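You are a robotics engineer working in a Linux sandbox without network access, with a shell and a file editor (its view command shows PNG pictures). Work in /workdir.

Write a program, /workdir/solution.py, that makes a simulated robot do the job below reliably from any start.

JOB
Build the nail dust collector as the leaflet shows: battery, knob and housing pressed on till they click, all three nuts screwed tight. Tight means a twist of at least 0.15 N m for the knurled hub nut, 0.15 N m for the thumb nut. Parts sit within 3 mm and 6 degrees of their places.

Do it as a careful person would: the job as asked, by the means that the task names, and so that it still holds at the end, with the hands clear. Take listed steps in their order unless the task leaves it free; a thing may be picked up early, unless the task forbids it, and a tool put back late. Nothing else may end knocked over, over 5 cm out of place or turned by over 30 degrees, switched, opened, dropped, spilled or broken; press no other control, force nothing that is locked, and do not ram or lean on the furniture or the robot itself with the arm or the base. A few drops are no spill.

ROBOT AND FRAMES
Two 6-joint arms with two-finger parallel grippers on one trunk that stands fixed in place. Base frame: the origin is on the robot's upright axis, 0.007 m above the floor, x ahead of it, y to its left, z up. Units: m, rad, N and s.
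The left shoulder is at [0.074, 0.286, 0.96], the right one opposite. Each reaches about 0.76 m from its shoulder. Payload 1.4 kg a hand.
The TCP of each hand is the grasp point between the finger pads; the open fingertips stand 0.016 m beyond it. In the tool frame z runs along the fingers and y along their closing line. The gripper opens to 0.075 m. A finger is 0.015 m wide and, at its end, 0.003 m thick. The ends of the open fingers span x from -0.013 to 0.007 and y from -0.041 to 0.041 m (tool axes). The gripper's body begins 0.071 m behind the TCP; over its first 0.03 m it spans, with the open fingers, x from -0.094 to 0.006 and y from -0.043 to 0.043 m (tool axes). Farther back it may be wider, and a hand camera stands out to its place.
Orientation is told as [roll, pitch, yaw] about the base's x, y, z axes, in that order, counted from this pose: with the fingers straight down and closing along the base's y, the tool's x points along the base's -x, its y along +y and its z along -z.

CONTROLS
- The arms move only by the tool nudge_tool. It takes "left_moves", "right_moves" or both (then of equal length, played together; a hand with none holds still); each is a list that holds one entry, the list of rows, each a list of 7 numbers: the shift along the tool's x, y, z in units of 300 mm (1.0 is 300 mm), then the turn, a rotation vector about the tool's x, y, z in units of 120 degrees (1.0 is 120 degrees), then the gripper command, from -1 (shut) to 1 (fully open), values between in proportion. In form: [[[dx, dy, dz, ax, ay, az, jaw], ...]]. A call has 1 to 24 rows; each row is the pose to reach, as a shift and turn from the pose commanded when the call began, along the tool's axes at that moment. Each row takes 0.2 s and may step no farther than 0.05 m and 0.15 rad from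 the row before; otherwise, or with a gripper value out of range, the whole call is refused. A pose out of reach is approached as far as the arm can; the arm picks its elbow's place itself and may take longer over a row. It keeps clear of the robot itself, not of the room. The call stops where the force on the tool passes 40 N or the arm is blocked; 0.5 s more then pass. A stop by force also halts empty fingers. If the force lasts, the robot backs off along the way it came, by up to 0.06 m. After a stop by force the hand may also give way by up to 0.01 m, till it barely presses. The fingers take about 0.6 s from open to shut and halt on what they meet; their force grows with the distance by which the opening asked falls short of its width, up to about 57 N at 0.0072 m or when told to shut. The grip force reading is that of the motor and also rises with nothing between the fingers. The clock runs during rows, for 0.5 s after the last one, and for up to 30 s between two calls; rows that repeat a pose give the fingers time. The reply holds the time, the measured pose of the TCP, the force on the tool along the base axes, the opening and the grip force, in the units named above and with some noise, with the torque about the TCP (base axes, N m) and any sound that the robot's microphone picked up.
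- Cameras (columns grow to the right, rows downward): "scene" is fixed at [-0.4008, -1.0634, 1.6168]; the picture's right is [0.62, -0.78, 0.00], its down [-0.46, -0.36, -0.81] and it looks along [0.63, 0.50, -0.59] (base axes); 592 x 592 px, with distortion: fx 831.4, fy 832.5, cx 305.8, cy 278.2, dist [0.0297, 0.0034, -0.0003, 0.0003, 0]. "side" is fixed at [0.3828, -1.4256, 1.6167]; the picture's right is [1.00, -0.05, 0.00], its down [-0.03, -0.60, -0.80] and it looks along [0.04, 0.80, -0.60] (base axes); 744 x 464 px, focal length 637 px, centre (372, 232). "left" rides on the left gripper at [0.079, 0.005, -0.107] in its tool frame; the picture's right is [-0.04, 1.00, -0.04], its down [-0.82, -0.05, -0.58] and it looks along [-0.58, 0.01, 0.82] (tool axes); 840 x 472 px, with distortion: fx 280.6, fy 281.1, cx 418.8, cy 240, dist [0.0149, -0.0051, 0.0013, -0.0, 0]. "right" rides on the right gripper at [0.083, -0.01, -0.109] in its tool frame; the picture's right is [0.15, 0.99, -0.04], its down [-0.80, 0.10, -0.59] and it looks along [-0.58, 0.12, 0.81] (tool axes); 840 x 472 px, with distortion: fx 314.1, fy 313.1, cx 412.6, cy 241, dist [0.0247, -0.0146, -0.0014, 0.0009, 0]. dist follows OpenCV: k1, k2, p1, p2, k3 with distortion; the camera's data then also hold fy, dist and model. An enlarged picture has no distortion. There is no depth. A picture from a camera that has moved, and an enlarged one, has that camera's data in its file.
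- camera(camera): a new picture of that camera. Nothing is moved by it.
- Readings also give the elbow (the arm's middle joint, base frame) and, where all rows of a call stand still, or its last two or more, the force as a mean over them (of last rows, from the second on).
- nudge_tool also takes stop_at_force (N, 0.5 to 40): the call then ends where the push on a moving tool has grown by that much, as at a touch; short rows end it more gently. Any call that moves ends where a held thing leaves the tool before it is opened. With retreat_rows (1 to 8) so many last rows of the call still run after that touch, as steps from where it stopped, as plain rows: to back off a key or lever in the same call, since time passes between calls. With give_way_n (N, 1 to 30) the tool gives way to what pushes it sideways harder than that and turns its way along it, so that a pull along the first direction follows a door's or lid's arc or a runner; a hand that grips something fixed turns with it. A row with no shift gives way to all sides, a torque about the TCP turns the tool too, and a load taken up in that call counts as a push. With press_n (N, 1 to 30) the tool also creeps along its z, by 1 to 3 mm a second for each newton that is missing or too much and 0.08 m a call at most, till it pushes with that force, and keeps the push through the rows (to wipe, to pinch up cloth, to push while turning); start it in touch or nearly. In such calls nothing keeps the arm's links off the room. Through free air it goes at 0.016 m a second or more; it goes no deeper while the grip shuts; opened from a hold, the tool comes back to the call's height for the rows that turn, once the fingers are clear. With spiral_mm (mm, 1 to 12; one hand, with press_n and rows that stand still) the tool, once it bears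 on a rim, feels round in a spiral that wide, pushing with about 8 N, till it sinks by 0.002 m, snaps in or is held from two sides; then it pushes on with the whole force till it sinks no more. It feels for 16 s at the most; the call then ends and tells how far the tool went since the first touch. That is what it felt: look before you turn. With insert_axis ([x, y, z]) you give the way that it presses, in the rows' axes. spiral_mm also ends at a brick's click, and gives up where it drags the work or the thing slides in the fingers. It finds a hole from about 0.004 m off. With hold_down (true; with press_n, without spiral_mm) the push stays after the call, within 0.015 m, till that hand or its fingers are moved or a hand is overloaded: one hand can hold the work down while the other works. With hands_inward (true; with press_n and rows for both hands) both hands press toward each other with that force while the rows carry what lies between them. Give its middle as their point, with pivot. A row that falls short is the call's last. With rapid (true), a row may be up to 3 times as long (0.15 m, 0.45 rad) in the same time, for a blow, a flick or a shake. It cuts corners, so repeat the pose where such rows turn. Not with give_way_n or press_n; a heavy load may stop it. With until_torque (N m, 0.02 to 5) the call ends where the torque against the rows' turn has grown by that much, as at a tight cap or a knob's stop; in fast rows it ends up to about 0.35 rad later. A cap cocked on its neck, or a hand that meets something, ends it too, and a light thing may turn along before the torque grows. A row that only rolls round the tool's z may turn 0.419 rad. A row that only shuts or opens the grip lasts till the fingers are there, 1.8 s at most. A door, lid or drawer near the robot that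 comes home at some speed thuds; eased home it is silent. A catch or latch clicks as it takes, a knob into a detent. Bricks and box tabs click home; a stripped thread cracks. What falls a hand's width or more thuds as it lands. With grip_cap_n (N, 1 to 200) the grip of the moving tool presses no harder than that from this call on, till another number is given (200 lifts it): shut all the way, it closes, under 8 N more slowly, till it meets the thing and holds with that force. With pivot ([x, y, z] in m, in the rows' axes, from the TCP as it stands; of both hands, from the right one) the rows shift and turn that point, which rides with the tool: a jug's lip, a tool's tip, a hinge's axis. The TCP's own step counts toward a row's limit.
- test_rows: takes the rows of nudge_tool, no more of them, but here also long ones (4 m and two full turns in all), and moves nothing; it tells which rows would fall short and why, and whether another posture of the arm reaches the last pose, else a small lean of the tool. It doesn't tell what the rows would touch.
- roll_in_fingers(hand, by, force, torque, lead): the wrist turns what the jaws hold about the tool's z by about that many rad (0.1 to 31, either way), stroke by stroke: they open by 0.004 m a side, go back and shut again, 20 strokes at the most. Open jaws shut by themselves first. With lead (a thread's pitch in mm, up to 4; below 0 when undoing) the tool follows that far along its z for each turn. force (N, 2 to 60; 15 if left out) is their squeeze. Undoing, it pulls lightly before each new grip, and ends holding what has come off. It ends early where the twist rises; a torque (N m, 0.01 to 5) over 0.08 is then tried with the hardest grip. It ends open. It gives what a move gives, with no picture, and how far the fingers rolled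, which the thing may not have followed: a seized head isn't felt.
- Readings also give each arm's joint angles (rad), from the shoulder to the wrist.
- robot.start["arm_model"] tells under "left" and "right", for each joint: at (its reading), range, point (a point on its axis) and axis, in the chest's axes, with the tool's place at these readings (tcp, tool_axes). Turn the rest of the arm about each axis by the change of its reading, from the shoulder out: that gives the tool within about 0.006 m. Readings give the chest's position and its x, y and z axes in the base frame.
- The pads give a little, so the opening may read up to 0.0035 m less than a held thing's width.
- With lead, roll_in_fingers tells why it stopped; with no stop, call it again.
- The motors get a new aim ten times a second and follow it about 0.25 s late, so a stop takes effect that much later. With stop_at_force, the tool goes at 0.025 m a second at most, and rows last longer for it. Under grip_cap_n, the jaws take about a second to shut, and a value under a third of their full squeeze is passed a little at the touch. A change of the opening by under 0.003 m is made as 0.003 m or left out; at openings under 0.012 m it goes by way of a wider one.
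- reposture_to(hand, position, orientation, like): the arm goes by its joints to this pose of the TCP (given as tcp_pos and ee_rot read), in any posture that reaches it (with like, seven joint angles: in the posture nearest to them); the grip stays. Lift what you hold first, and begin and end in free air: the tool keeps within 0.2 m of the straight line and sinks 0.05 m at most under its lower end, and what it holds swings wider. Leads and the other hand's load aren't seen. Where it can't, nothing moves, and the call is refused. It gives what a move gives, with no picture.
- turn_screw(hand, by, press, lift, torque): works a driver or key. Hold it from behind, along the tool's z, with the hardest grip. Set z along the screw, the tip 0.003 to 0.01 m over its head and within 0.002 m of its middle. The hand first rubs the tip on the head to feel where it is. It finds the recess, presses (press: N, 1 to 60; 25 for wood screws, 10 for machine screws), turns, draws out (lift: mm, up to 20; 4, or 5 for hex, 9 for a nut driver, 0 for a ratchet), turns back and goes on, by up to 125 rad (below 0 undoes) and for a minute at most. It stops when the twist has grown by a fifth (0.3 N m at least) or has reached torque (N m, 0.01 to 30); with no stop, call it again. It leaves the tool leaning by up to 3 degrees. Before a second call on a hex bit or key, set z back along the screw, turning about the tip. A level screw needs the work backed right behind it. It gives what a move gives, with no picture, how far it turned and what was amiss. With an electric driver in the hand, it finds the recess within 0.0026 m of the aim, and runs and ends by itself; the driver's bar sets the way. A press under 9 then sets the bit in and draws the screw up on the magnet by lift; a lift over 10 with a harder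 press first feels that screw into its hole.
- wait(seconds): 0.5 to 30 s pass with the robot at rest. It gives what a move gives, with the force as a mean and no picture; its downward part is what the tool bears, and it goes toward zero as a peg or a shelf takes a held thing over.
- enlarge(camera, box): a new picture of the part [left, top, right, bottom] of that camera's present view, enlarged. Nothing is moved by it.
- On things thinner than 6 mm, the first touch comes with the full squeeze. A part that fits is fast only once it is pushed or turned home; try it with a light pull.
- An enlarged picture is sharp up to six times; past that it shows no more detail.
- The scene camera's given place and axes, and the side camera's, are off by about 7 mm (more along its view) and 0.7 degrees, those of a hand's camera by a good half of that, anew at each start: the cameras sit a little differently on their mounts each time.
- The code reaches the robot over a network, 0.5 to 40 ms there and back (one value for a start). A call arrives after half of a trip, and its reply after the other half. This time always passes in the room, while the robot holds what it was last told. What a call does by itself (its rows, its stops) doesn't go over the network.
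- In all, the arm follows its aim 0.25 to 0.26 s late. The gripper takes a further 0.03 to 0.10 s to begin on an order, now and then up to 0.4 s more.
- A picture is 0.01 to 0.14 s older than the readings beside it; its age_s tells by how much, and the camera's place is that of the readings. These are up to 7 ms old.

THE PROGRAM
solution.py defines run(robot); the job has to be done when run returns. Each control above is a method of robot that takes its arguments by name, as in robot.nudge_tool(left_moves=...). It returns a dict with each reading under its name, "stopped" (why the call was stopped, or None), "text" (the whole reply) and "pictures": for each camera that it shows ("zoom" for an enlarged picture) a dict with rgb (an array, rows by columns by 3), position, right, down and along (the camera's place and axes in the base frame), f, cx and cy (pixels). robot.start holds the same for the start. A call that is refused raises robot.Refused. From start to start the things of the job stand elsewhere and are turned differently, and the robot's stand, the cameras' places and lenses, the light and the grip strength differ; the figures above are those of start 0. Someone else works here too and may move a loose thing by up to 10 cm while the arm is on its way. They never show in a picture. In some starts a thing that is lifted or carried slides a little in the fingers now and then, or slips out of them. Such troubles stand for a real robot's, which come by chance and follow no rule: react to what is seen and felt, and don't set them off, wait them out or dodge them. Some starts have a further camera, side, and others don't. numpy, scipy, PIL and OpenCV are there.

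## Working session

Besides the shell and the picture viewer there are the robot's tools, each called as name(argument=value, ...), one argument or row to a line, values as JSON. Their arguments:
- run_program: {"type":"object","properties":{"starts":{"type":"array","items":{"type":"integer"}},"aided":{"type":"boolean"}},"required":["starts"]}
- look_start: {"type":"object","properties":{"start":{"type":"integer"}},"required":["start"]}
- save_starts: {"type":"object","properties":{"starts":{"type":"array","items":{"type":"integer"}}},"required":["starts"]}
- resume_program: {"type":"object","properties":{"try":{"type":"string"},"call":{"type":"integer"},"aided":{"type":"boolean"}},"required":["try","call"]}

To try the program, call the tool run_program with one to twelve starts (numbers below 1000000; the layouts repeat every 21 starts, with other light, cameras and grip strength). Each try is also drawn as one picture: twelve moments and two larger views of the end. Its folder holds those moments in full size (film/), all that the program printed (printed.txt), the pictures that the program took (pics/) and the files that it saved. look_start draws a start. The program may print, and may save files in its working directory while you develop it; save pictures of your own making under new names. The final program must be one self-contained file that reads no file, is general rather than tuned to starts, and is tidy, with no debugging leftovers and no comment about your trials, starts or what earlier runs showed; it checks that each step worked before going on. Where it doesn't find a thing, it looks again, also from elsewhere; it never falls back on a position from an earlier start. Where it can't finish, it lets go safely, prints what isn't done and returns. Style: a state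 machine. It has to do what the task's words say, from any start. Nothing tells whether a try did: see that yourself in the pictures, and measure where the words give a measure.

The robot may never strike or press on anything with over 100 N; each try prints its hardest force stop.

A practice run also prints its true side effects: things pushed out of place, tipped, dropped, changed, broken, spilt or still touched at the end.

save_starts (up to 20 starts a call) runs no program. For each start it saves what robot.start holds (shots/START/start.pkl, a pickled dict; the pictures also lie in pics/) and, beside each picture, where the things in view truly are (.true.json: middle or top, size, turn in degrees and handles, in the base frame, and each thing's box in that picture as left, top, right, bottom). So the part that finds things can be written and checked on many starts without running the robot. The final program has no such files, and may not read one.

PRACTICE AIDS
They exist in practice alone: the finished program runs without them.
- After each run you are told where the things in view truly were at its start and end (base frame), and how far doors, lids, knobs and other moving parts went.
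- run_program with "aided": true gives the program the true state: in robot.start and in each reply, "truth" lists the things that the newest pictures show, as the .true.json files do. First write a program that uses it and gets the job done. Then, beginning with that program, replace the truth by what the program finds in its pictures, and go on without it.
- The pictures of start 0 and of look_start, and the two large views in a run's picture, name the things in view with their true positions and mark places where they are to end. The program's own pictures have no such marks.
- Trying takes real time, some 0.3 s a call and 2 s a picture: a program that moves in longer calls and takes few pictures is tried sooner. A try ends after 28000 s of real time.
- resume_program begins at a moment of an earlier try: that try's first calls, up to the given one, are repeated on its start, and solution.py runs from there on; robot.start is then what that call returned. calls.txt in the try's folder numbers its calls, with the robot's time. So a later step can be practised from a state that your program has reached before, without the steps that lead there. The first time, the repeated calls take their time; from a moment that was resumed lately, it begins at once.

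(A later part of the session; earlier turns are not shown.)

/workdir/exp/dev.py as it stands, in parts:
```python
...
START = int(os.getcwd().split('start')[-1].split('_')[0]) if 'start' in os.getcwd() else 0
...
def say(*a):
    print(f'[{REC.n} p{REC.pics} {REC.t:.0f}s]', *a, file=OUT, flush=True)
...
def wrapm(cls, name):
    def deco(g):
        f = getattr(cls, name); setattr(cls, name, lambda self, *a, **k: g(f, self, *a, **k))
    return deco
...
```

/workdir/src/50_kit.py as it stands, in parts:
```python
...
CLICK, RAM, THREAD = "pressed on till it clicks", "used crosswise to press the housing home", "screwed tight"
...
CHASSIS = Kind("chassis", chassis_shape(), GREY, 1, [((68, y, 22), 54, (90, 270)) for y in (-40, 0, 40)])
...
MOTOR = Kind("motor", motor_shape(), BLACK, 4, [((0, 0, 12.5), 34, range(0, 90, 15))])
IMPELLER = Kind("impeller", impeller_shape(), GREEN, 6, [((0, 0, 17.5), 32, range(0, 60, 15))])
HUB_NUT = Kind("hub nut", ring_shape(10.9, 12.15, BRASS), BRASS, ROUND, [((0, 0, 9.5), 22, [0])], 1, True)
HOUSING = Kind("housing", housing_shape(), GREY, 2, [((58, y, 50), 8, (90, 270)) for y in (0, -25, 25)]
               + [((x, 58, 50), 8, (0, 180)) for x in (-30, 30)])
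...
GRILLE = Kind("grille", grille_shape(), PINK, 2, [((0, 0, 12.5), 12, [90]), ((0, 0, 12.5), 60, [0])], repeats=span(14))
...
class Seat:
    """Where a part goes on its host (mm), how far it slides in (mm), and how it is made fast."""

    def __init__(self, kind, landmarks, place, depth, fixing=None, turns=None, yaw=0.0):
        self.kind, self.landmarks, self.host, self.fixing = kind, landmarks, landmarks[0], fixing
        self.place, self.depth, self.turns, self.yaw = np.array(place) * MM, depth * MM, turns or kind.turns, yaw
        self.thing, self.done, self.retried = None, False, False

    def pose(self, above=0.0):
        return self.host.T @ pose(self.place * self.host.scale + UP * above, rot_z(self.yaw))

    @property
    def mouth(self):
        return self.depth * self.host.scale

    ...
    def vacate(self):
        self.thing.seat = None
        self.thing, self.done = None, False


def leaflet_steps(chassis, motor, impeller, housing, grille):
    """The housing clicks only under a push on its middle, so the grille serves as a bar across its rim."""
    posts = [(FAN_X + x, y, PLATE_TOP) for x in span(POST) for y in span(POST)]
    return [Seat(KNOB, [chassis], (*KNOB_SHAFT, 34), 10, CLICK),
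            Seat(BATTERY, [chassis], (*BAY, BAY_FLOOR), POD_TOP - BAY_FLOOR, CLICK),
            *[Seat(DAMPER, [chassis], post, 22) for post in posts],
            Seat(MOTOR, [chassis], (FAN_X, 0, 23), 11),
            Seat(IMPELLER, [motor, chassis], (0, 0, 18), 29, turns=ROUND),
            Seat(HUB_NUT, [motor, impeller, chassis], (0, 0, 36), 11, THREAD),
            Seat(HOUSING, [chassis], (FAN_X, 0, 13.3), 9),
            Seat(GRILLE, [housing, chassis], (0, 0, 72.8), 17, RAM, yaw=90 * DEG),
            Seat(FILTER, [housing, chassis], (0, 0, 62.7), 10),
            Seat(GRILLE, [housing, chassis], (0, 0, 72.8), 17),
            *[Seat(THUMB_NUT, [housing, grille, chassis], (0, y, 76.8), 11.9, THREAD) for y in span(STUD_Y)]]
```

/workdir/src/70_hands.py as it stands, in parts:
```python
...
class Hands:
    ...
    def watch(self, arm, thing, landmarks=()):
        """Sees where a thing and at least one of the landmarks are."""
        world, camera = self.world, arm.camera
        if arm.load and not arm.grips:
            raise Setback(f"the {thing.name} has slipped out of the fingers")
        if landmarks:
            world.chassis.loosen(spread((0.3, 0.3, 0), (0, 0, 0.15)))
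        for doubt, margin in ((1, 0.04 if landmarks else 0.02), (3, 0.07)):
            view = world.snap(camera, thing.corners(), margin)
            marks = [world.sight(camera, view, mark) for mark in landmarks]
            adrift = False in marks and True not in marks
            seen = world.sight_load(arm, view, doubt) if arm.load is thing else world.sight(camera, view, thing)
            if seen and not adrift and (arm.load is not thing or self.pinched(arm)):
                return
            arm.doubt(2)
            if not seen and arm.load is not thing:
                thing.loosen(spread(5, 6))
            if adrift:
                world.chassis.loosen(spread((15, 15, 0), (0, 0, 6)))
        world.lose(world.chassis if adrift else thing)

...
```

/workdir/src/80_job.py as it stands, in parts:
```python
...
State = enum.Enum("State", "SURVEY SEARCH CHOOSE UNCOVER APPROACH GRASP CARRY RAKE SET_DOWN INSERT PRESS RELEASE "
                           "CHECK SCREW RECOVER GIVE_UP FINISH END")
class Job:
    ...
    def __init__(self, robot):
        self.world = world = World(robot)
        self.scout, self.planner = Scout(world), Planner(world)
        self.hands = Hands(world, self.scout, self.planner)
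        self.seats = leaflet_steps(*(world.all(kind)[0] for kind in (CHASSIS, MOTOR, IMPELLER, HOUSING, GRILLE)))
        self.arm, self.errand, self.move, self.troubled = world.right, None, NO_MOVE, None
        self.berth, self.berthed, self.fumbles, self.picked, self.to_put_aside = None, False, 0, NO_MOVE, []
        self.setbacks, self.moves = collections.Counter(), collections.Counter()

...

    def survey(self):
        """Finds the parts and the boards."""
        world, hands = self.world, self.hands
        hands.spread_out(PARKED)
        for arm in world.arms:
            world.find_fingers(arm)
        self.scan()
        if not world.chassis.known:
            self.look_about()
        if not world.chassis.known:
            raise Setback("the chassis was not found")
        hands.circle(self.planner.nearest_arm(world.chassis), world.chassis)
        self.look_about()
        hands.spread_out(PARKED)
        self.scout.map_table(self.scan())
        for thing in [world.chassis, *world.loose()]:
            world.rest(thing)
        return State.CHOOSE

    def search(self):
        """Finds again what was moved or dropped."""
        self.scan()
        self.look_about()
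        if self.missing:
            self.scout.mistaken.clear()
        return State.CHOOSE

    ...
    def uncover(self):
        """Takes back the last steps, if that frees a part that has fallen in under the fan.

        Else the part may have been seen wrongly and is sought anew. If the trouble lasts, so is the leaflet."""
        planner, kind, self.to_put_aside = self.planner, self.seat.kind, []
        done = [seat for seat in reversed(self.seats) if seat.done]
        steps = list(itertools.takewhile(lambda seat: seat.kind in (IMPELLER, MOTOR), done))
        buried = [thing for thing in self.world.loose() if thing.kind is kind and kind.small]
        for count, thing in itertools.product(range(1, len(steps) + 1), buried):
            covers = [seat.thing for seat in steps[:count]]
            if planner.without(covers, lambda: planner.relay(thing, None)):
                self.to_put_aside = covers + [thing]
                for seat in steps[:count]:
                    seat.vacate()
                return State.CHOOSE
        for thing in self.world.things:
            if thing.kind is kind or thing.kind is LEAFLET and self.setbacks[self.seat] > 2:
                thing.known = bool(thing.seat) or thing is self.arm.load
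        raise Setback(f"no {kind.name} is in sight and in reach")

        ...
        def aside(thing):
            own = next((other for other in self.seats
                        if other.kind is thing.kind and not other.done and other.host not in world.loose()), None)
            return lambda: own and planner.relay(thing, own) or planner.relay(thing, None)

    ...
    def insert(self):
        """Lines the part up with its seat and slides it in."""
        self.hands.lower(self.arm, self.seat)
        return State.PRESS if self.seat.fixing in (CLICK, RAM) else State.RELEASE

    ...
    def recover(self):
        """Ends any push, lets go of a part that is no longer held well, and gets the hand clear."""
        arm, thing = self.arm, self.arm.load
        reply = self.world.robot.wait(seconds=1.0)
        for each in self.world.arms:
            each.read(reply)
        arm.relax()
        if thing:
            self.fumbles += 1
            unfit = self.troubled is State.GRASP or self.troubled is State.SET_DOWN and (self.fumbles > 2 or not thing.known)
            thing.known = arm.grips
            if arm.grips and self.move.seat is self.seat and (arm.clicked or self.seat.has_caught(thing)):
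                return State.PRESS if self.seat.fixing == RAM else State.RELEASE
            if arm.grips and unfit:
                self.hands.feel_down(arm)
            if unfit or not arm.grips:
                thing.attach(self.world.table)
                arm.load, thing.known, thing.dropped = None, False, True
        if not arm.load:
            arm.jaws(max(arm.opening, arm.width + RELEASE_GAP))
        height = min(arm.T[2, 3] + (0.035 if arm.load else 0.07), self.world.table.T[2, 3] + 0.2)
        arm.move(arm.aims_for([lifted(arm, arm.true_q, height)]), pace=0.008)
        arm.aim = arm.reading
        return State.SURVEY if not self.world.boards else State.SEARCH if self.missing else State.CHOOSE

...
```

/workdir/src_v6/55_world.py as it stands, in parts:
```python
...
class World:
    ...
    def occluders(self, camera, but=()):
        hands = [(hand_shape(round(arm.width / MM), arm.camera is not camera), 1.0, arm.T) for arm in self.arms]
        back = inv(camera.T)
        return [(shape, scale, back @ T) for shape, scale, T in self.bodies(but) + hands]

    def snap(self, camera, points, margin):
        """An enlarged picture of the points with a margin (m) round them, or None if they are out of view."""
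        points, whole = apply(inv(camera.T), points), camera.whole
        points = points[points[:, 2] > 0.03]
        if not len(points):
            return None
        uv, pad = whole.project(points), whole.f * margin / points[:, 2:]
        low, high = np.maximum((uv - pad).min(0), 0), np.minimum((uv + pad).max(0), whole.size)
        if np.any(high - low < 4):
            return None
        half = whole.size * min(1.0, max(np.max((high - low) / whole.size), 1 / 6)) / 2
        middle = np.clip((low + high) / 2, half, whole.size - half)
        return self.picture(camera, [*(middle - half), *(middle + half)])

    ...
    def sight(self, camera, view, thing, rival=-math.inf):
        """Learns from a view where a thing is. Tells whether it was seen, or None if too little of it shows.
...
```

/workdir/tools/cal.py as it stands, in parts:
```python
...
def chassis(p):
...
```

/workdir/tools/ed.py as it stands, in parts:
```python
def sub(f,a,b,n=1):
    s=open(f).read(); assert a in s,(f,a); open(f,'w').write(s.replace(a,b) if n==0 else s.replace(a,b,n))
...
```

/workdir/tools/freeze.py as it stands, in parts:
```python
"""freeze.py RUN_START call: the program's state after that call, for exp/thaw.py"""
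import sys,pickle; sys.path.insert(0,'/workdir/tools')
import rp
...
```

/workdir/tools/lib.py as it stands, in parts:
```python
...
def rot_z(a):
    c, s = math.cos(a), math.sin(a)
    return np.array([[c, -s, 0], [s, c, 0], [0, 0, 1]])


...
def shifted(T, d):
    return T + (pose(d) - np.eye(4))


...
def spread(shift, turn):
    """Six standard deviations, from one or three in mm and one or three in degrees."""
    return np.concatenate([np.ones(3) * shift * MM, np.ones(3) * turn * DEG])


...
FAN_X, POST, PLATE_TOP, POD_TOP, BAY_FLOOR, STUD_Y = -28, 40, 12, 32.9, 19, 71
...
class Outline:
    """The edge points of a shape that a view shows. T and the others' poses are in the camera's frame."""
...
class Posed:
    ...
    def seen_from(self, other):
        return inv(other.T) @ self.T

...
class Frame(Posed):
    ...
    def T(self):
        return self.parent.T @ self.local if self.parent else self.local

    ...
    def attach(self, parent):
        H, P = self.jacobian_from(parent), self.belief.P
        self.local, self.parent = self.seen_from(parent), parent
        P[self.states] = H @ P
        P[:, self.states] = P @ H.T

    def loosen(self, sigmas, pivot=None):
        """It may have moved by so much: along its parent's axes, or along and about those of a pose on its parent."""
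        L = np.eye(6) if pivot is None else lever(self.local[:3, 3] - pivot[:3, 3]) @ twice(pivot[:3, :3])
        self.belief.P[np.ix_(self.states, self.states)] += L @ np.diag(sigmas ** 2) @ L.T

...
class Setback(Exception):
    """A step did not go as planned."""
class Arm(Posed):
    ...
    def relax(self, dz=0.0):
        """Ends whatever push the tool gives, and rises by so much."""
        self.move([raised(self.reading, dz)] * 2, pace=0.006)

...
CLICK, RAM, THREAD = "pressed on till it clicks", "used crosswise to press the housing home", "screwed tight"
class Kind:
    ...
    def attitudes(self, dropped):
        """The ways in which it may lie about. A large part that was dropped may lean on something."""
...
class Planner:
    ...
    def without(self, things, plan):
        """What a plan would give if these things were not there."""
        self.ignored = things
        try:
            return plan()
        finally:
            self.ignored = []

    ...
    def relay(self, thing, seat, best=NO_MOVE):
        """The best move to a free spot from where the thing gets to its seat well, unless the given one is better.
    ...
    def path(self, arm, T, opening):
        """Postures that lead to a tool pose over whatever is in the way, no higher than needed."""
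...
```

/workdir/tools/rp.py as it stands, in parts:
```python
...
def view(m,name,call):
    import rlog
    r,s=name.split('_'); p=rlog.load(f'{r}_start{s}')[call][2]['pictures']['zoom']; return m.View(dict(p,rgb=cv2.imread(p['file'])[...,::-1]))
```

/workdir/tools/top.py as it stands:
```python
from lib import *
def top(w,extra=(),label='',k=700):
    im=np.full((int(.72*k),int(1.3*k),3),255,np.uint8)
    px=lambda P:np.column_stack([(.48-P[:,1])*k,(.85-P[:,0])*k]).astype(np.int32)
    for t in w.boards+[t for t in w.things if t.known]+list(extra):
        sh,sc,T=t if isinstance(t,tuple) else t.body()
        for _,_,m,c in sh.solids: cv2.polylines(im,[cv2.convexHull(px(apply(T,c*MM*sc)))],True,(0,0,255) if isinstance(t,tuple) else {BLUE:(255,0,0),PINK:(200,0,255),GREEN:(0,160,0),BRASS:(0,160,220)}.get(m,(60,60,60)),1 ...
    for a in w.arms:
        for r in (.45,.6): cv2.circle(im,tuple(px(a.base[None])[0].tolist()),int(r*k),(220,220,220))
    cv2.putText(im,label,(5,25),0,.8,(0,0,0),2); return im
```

```bash
cd /workdir && cat > /tmp/ms.py <<'E'
import glob,re,collections
C=collections.defaultdict(lambda:[0,0,0,0])
for f in sorted(glob.glob('/workdir/runs/0[34][0-9]_start*/my.txt')):
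    st=None
    for l in open(f):
        m=re.search(r'STATE (\w+) (hub nut|thumb nut|\w+)',l)
        if m: st=m.groups()
        m=re.search(r'sight \w ([a-z ]+) (ok|NO) ([\d.]+) sh ([\d.]+)',l)
        if m and st[0] in('insert','release','screw','press'):
            c=C[st+(m[1],)]; sh=float(m[4])
            c[0 if m[2]=='ok' else 1 if sh<0.12 else 2 if sh<0.4 else 3]+=1
for k in sorted(C): print(k,C[k])
E
python /tmp/ms.py
```

```text
('insert', 'battery', 'battery') [5, 0, 0, 90]
('insert', 'battery', 'chassis') [282, 0, 0, 0]
('insert', 'damper', 'chassis') [1133, 0, 0, 0]
('insert', 'damper', 'damper') [297, 0, 0, 323]
('insert', 'filter', 'chassis') [382, 57, 0, 0]
('insert', 'filter', 'filter') [60, 0, 0, 50]
('insert', 'filter', 'housing') [439, 0, 0, 0]
('insert', 'grille', 'chassis') [356, 142, 1, 0]
('insert', 'grille', 'grille') [1, 0, 0, 49]
('insert', 'grille', 'housing') [496, 3, 0, 0]
('insert', 'housing', 'chassis') [389, 0, 0, 0]
('insert', 'housing', 'housing') [48, 0, 0, 4]
('insert', 'hub nut', 'chassis') [279, 0, 0, 0]
('insert', 'hub nut', 'hub nut') [2, 0, 0, 5]
('insert', 'hub nut', 'impeller') [279, 0, 0, 0]
('insert', 'hub nut', 'motor') [279, 0, 0, 0]
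('insert', 'impeller', 'chassis') [572, 0, 0, 0]
('insert', 'impeller', 'impeller') [7, 0, 0, 11]
('insert', 'impeller', 'motor') [572, 0, 0, 0]
('insert', 'knob', 'chassis') [295, 0, 0, 0]
('insert', 'knob', 'knob') [0, 0, 0, 1]
('insert', 'motor', 'chassis') [250, 0, 0, 0]
('insert', 'motor', 'motor') [3, 0, 0, 56]
('insert', 'thumb nut', 'chassis') [278, 334, 0, 0]
('insert', 'thumb nut', 'grille') [611, 0, 1, 0]
('insert', 'thumb nut', 'housing') [293, 304, 15, 0]
('insert', 'thumb nut', 'thumb nut') [3, 0, 0, 60]
('press', 'battery', 'battery') [0, 0, 0, 16]
('press', 'battery', 'chassis') [153, 0, 0, 0]
('press', 'grille', 'chassis') [103, 53, 0, 0]
('press', 'grille', 'grille') [22, 0, 0, 5]
('press', 'grille', 'housing') [156, 0, 0, 0]
('press', 'knob', 'chassis') [118, 0, 0, 0]
('release', 'battery', 'battery') [33, 0, 0, 0]
('release', 'battery', 'chassis') [33, 0, 0, 0]
('release', 'damper', 'chassis') [132, 0, 0, 0]
('release', 'damper', 'damper') [132, 0, 0, 0]
('release', 'filter', 'chassis') [29, 4, 0, 0]
('release', 'filter', 'filter') [33, 0, 0, 0]
('release', 'filter', 'housing') [33, 0, 0, 0]
('release', 'grille', 'chassis') [23, 11, 0, 0]
('release', 'grille', 'grille') [34, 0, 0, 0]
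('release', 'grille', 'housing') [30, 3, 1, 0]
('release', 'housing', 'chassis') [33, 1, 0, 0]
('release', 'housing', 'housing') [34, 0, 0, 0]
('release', 'hub nut', 'chassis') [33, 0, 0, 0]
('release', 'hub nut', 'hub nut') [33, 0, 0, 0]
('release', 'hub nut', 'impeller') [33, 0, 0, 0]
('release', 'hub nut', 'motor') [33, 0, 0, 0]
('release', 'impeller', 'chassis') [33, 0, 0, 0]
('release', 'impeller', 'impeller') [33, 0, 0, 0]
('release', 'impeller', 'motor') [33, 0, 0, 0]
('release', 'knob', 'chassis') [33, 0, 0, 0]
('release', 'knob', 'knob') [33, 0, 0, 0]
('release', 'motor', 'chassis') [33, 0, 0, 0]
('release', 'motor', 'motor') [33, 0, 0, 0]
('release', 'thumb nut', 'chassis') [33, 33, 0, 0]
('release', 'thumb nut', 'grille') [66, 0, 0, 0]
('release', 'thumb nut', 'housing') [35, 26, 5, 0]
('release', 'thumb nut', 'thumb nut') [66, 0, 0, 0]
('screw', 'hub nut', 'chassis') [523, 0, 0, 0]
('screw', 'hub nut', 'hub nut') [523, 0, 0, 0]
('screw', 'hub nut', 'impeller') [523, 0, 0, 0]
('screw', 'hub nut', 'motor') [523, 0, 0, 0]
('screw', 'thumb nut', 'chassis') [19, 1419, 0, 0]
('screw', 'thumb nut', 'grille') [1433, 0, 5, 0]
('screw', 'thumb nut', 'housing') [120, 1258, 60, 0]
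('screw', 'thumb nut', 'thumb nut') [1427, 0, 0, 11]
```

```bash
cd /workdir && export OMP_NUM_THREADS=1 && cat > /tmp/e3.py <<'E'
import sys; sys.path.insert(0,'/workdir/tools')
from ed import *
f='/workdir/src/70_hands.py'
sub(f,'''            marks = [world.sight(camera, view, mark) for mark in landmarks]
            adrift = False in marks and True not in marks
''','''            marks = {mark: world.sight(camera, view, mark) for mark in landmarks}
            adrift = any(True not in marks.values() or doubt == 1 and world.shows(camera, view, mark)
                         for mark in landmarks if marks[mark] is False)
''')
sub(f,'''        """Sees where a thing and at least one of the landmarks are."""''','''        """Sees where a thing and at least one of the landmarks are. Looks again, and farther afield, if one is missed."""''')
f='/workdir/src/55_world.py'
sub(f,'''    def snap(self, camera, points, margin):''','''    def shows(self, camera, view, thing):
        """Whether a good part of a thing should be in view."""
        return Outline(view, thing.shape, thing.scale, thing.seen_from(camera), self.occluders(camera, [thing])).share > 0.4

    def snap(self, camera, points, margin):''')
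f='/workdir/src/50_kit.py'
sub(f,'''    """Where a part goes on its host (mm), how far it slides in (mm), and how it is made fast."""

    def __init__(self, kind, landmarks, place, depth, fixing=None, turns=None, yaw=0.0):
        self.kind, self.landmarks, self.host, self.fixing = kind, landmarks, landmarks[0], fixing
''','''    """Where a part goes on its host (mm), how far it slides in (mm), and how it is made fast.
    The landmarks show where it is. The first of them is the host, unless another is named."""

    def __init__(self, kind, landmarks, place, depth, fixing=None, turns=None, yaw=0.0, host=None):
        self.kind, self.landmarks, self.host, self.fixing = kind, landmarks, host or landmarks[0], fixing
''')
sub(f,'def leaflet_steps(chassis, motor, impeller, housing, grille):','def leaflet_steps(chassis, motor, impeller, hub_nut, housing, grille):')
sub(f,'Seat(HOUSING, [chassis], (FAN_X, 0, 13.3), 9),','Seat(HOUSING, [hub_nut, chassis], (FAN_X, 0, 13.3), 9, host=chassis),')
f='/workdir/src/80_job.py'
sub(f,'(CHASSIS, MOTOR, IMPELLER, HOUSING, GRILLE)','(CHASSIS, MOTOR, IMPELLER, HUB_NUT, HOUSING, GRILLE)')
sub(f,'''            if arm.grips and unfit:
''','''            if self.troubled is State.PRESS and self.seat.fixing == RAM and self.fumbles > 1:
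                self.take_back([self.seat.host.seat])
            if arm.grips and unfit:
''')
sub(f,'''            if planner.without(covers, lambda: planner.relay(thing, None)):
                self.to_put_aside = covers + [thing]
                for seat in steps[:count]:
                    seat.vacate()
                return State.CHOOSE
''','''            if planner.without([seat.thing for seat in steps[:count]], lambda: planner.relay(thing, None)):
                self.take_back(steps[:count])
                self.to_put_aside.append(thing)
                return State.CHOOSE
''')
sub(f,'''            covers = [seat.thing for seat in steps[:count]]
''','')
sub(f,'''    def survey(self):''','''    def take_back(self, seats):
        """Has the parts of these steps taken off again and put aside."""
        self.to_put_aside = [seat.thing for seat in seats]
        for seat in seats:
            seat.thing.attach(self.world.table)
            seat.vacate()
        self.world.chassis.loosen(spread((5, 5, 0), (0, 0, 2)))

    def survey(self):''')
sub(f,'''        """Ends any push, lets go of a part that is no longer held well, and gets the hand clear."""''','''        """Ends any push, lets go of a part that is no longer held well, and gets the hand clear.

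        A housing that twice fails to click is taken off and seated anew."""''')
E
python /tmp/e3.py && ./b && cat tools/freeze.py exp/thaw.py; ls exp
```

```text
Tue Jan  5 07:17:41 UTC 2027
"""freeze.py RUN_START call: the program's state after that call, for exp/thaw.py"""
import sys,pickle; sys.path.insert(0,'/workdir/tools')
import rp
S=rp.go(sys.argv[1],int(sys.argv[2])); J=S.JOB; J.errand=None; J.troubled=None
names={id(v):k for k,v in S.__dict__.items() if isinstance(v,(S.Kind,)) or isinstance(v,type) and v.__module__=='sol'}
names.update({id(v.shape):k+'.shape' for k,v in S.__dict__.items() if isinstance(v,S.Kind)}); names[id(S.REC)]='REC'
class P(pickle.Pickler):
    def persistent_id(s,o): return names.get(id(o))
sys.setrecursionlimit(10000)
P(open(f'/workdir/exp/frozen{sys.argv[1].split("_")[1]}.pkl','wb')).dump(J)

def run(robot):
    global JOB
    Recorder(robot)
    class U(pickle.Unpickler):
        def persistent_load(s, k): return eval(k, globals())
    JOB = U(open(f'/workdir/exp/frozen{START}.pkl', 'rb')).load()
    JOB.__dict__.setdefault('to_put_aside', []); JOB.setbacks.clear()
    JOB.survey = lambda: State.RECOVER
    try: JOB.run()
    except Quit: print('quit')
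    say('END', sum(s.done for s in JOB.seats), len(JOB.seats))
UPTO = 9
dev.py
e1.py
e2.py
frozen252.pkl
g1.py
p1.py
p2.py
p3.py
part.py
probe.py
s1.py
seed.py
simple.py
sol016.py
sol020.py
thaw.py
tw0.py
tw1.py
twist.py
upto1.py
```

```bash
cd /workdir && cat > exp/inj.py <<'E'

COUNT = collections.Counter()
if START in (346, 350):
    @wrapm(Hands, 'press')
    def _(f, self, arm, seat):
        if seat.fixing == RAM and COUNT['ram'] < 2 and not arm.clicked:
            COUNT['ram'] += 1; arm.relax(); raise Setback('INJECTED no click')
        return f(self, arm, seat)
if START in (347, 351):
    @wrapm(Hands, 'lower')
    def _(f, self, arm, seat):
        f(self, arm, seat)
        if seat.fixing == THREAD and not COUNT[seat]:
            COUNT[seat] += 1; raise Setback('INJECTED after thread')
if START in (348, 352, 354):
    @wrapm(Hands, 'lower')
    def _(f, self, arm, seat):
        if seat.kind is HOUSING and not COUNT[seat]:
            COUNT[seat] += 1; c = self.world.chassis; c.local = shifted(c.local, rot_z(START) @ (0.01, 0, 0)); say('SETBACK INJECTED shift')
        f(self, arm, seat)
if START in (349, 353, 355):
    @wrapm(Planner, 'spots')
    def _(f, self, thing, attitudes, obstacles):
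        g, c = f(self, thing, attitudes, obstacles)
        if thing.parent in self.world.arms and thing.toppled and not COUNT[thing]:
            if np.allclose(attitudes[0], thing.T[:3, :3]): COUNT[thing] += 1; say('SETBACK INJECTED as held')
            else: c = c + math.inf
        return g, c
E
./b exp/dev.py exp/inj.py; python tools/dry.py 3 2>&1 | tail -3
```

```text
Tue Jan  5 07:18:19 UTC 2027
The dust collector is built.
3 moves 21 sim 708 cpu 25 r 0.471->0.471 hits 69 (151, -0.7) battR dampL housL dampL dampL grilR
```

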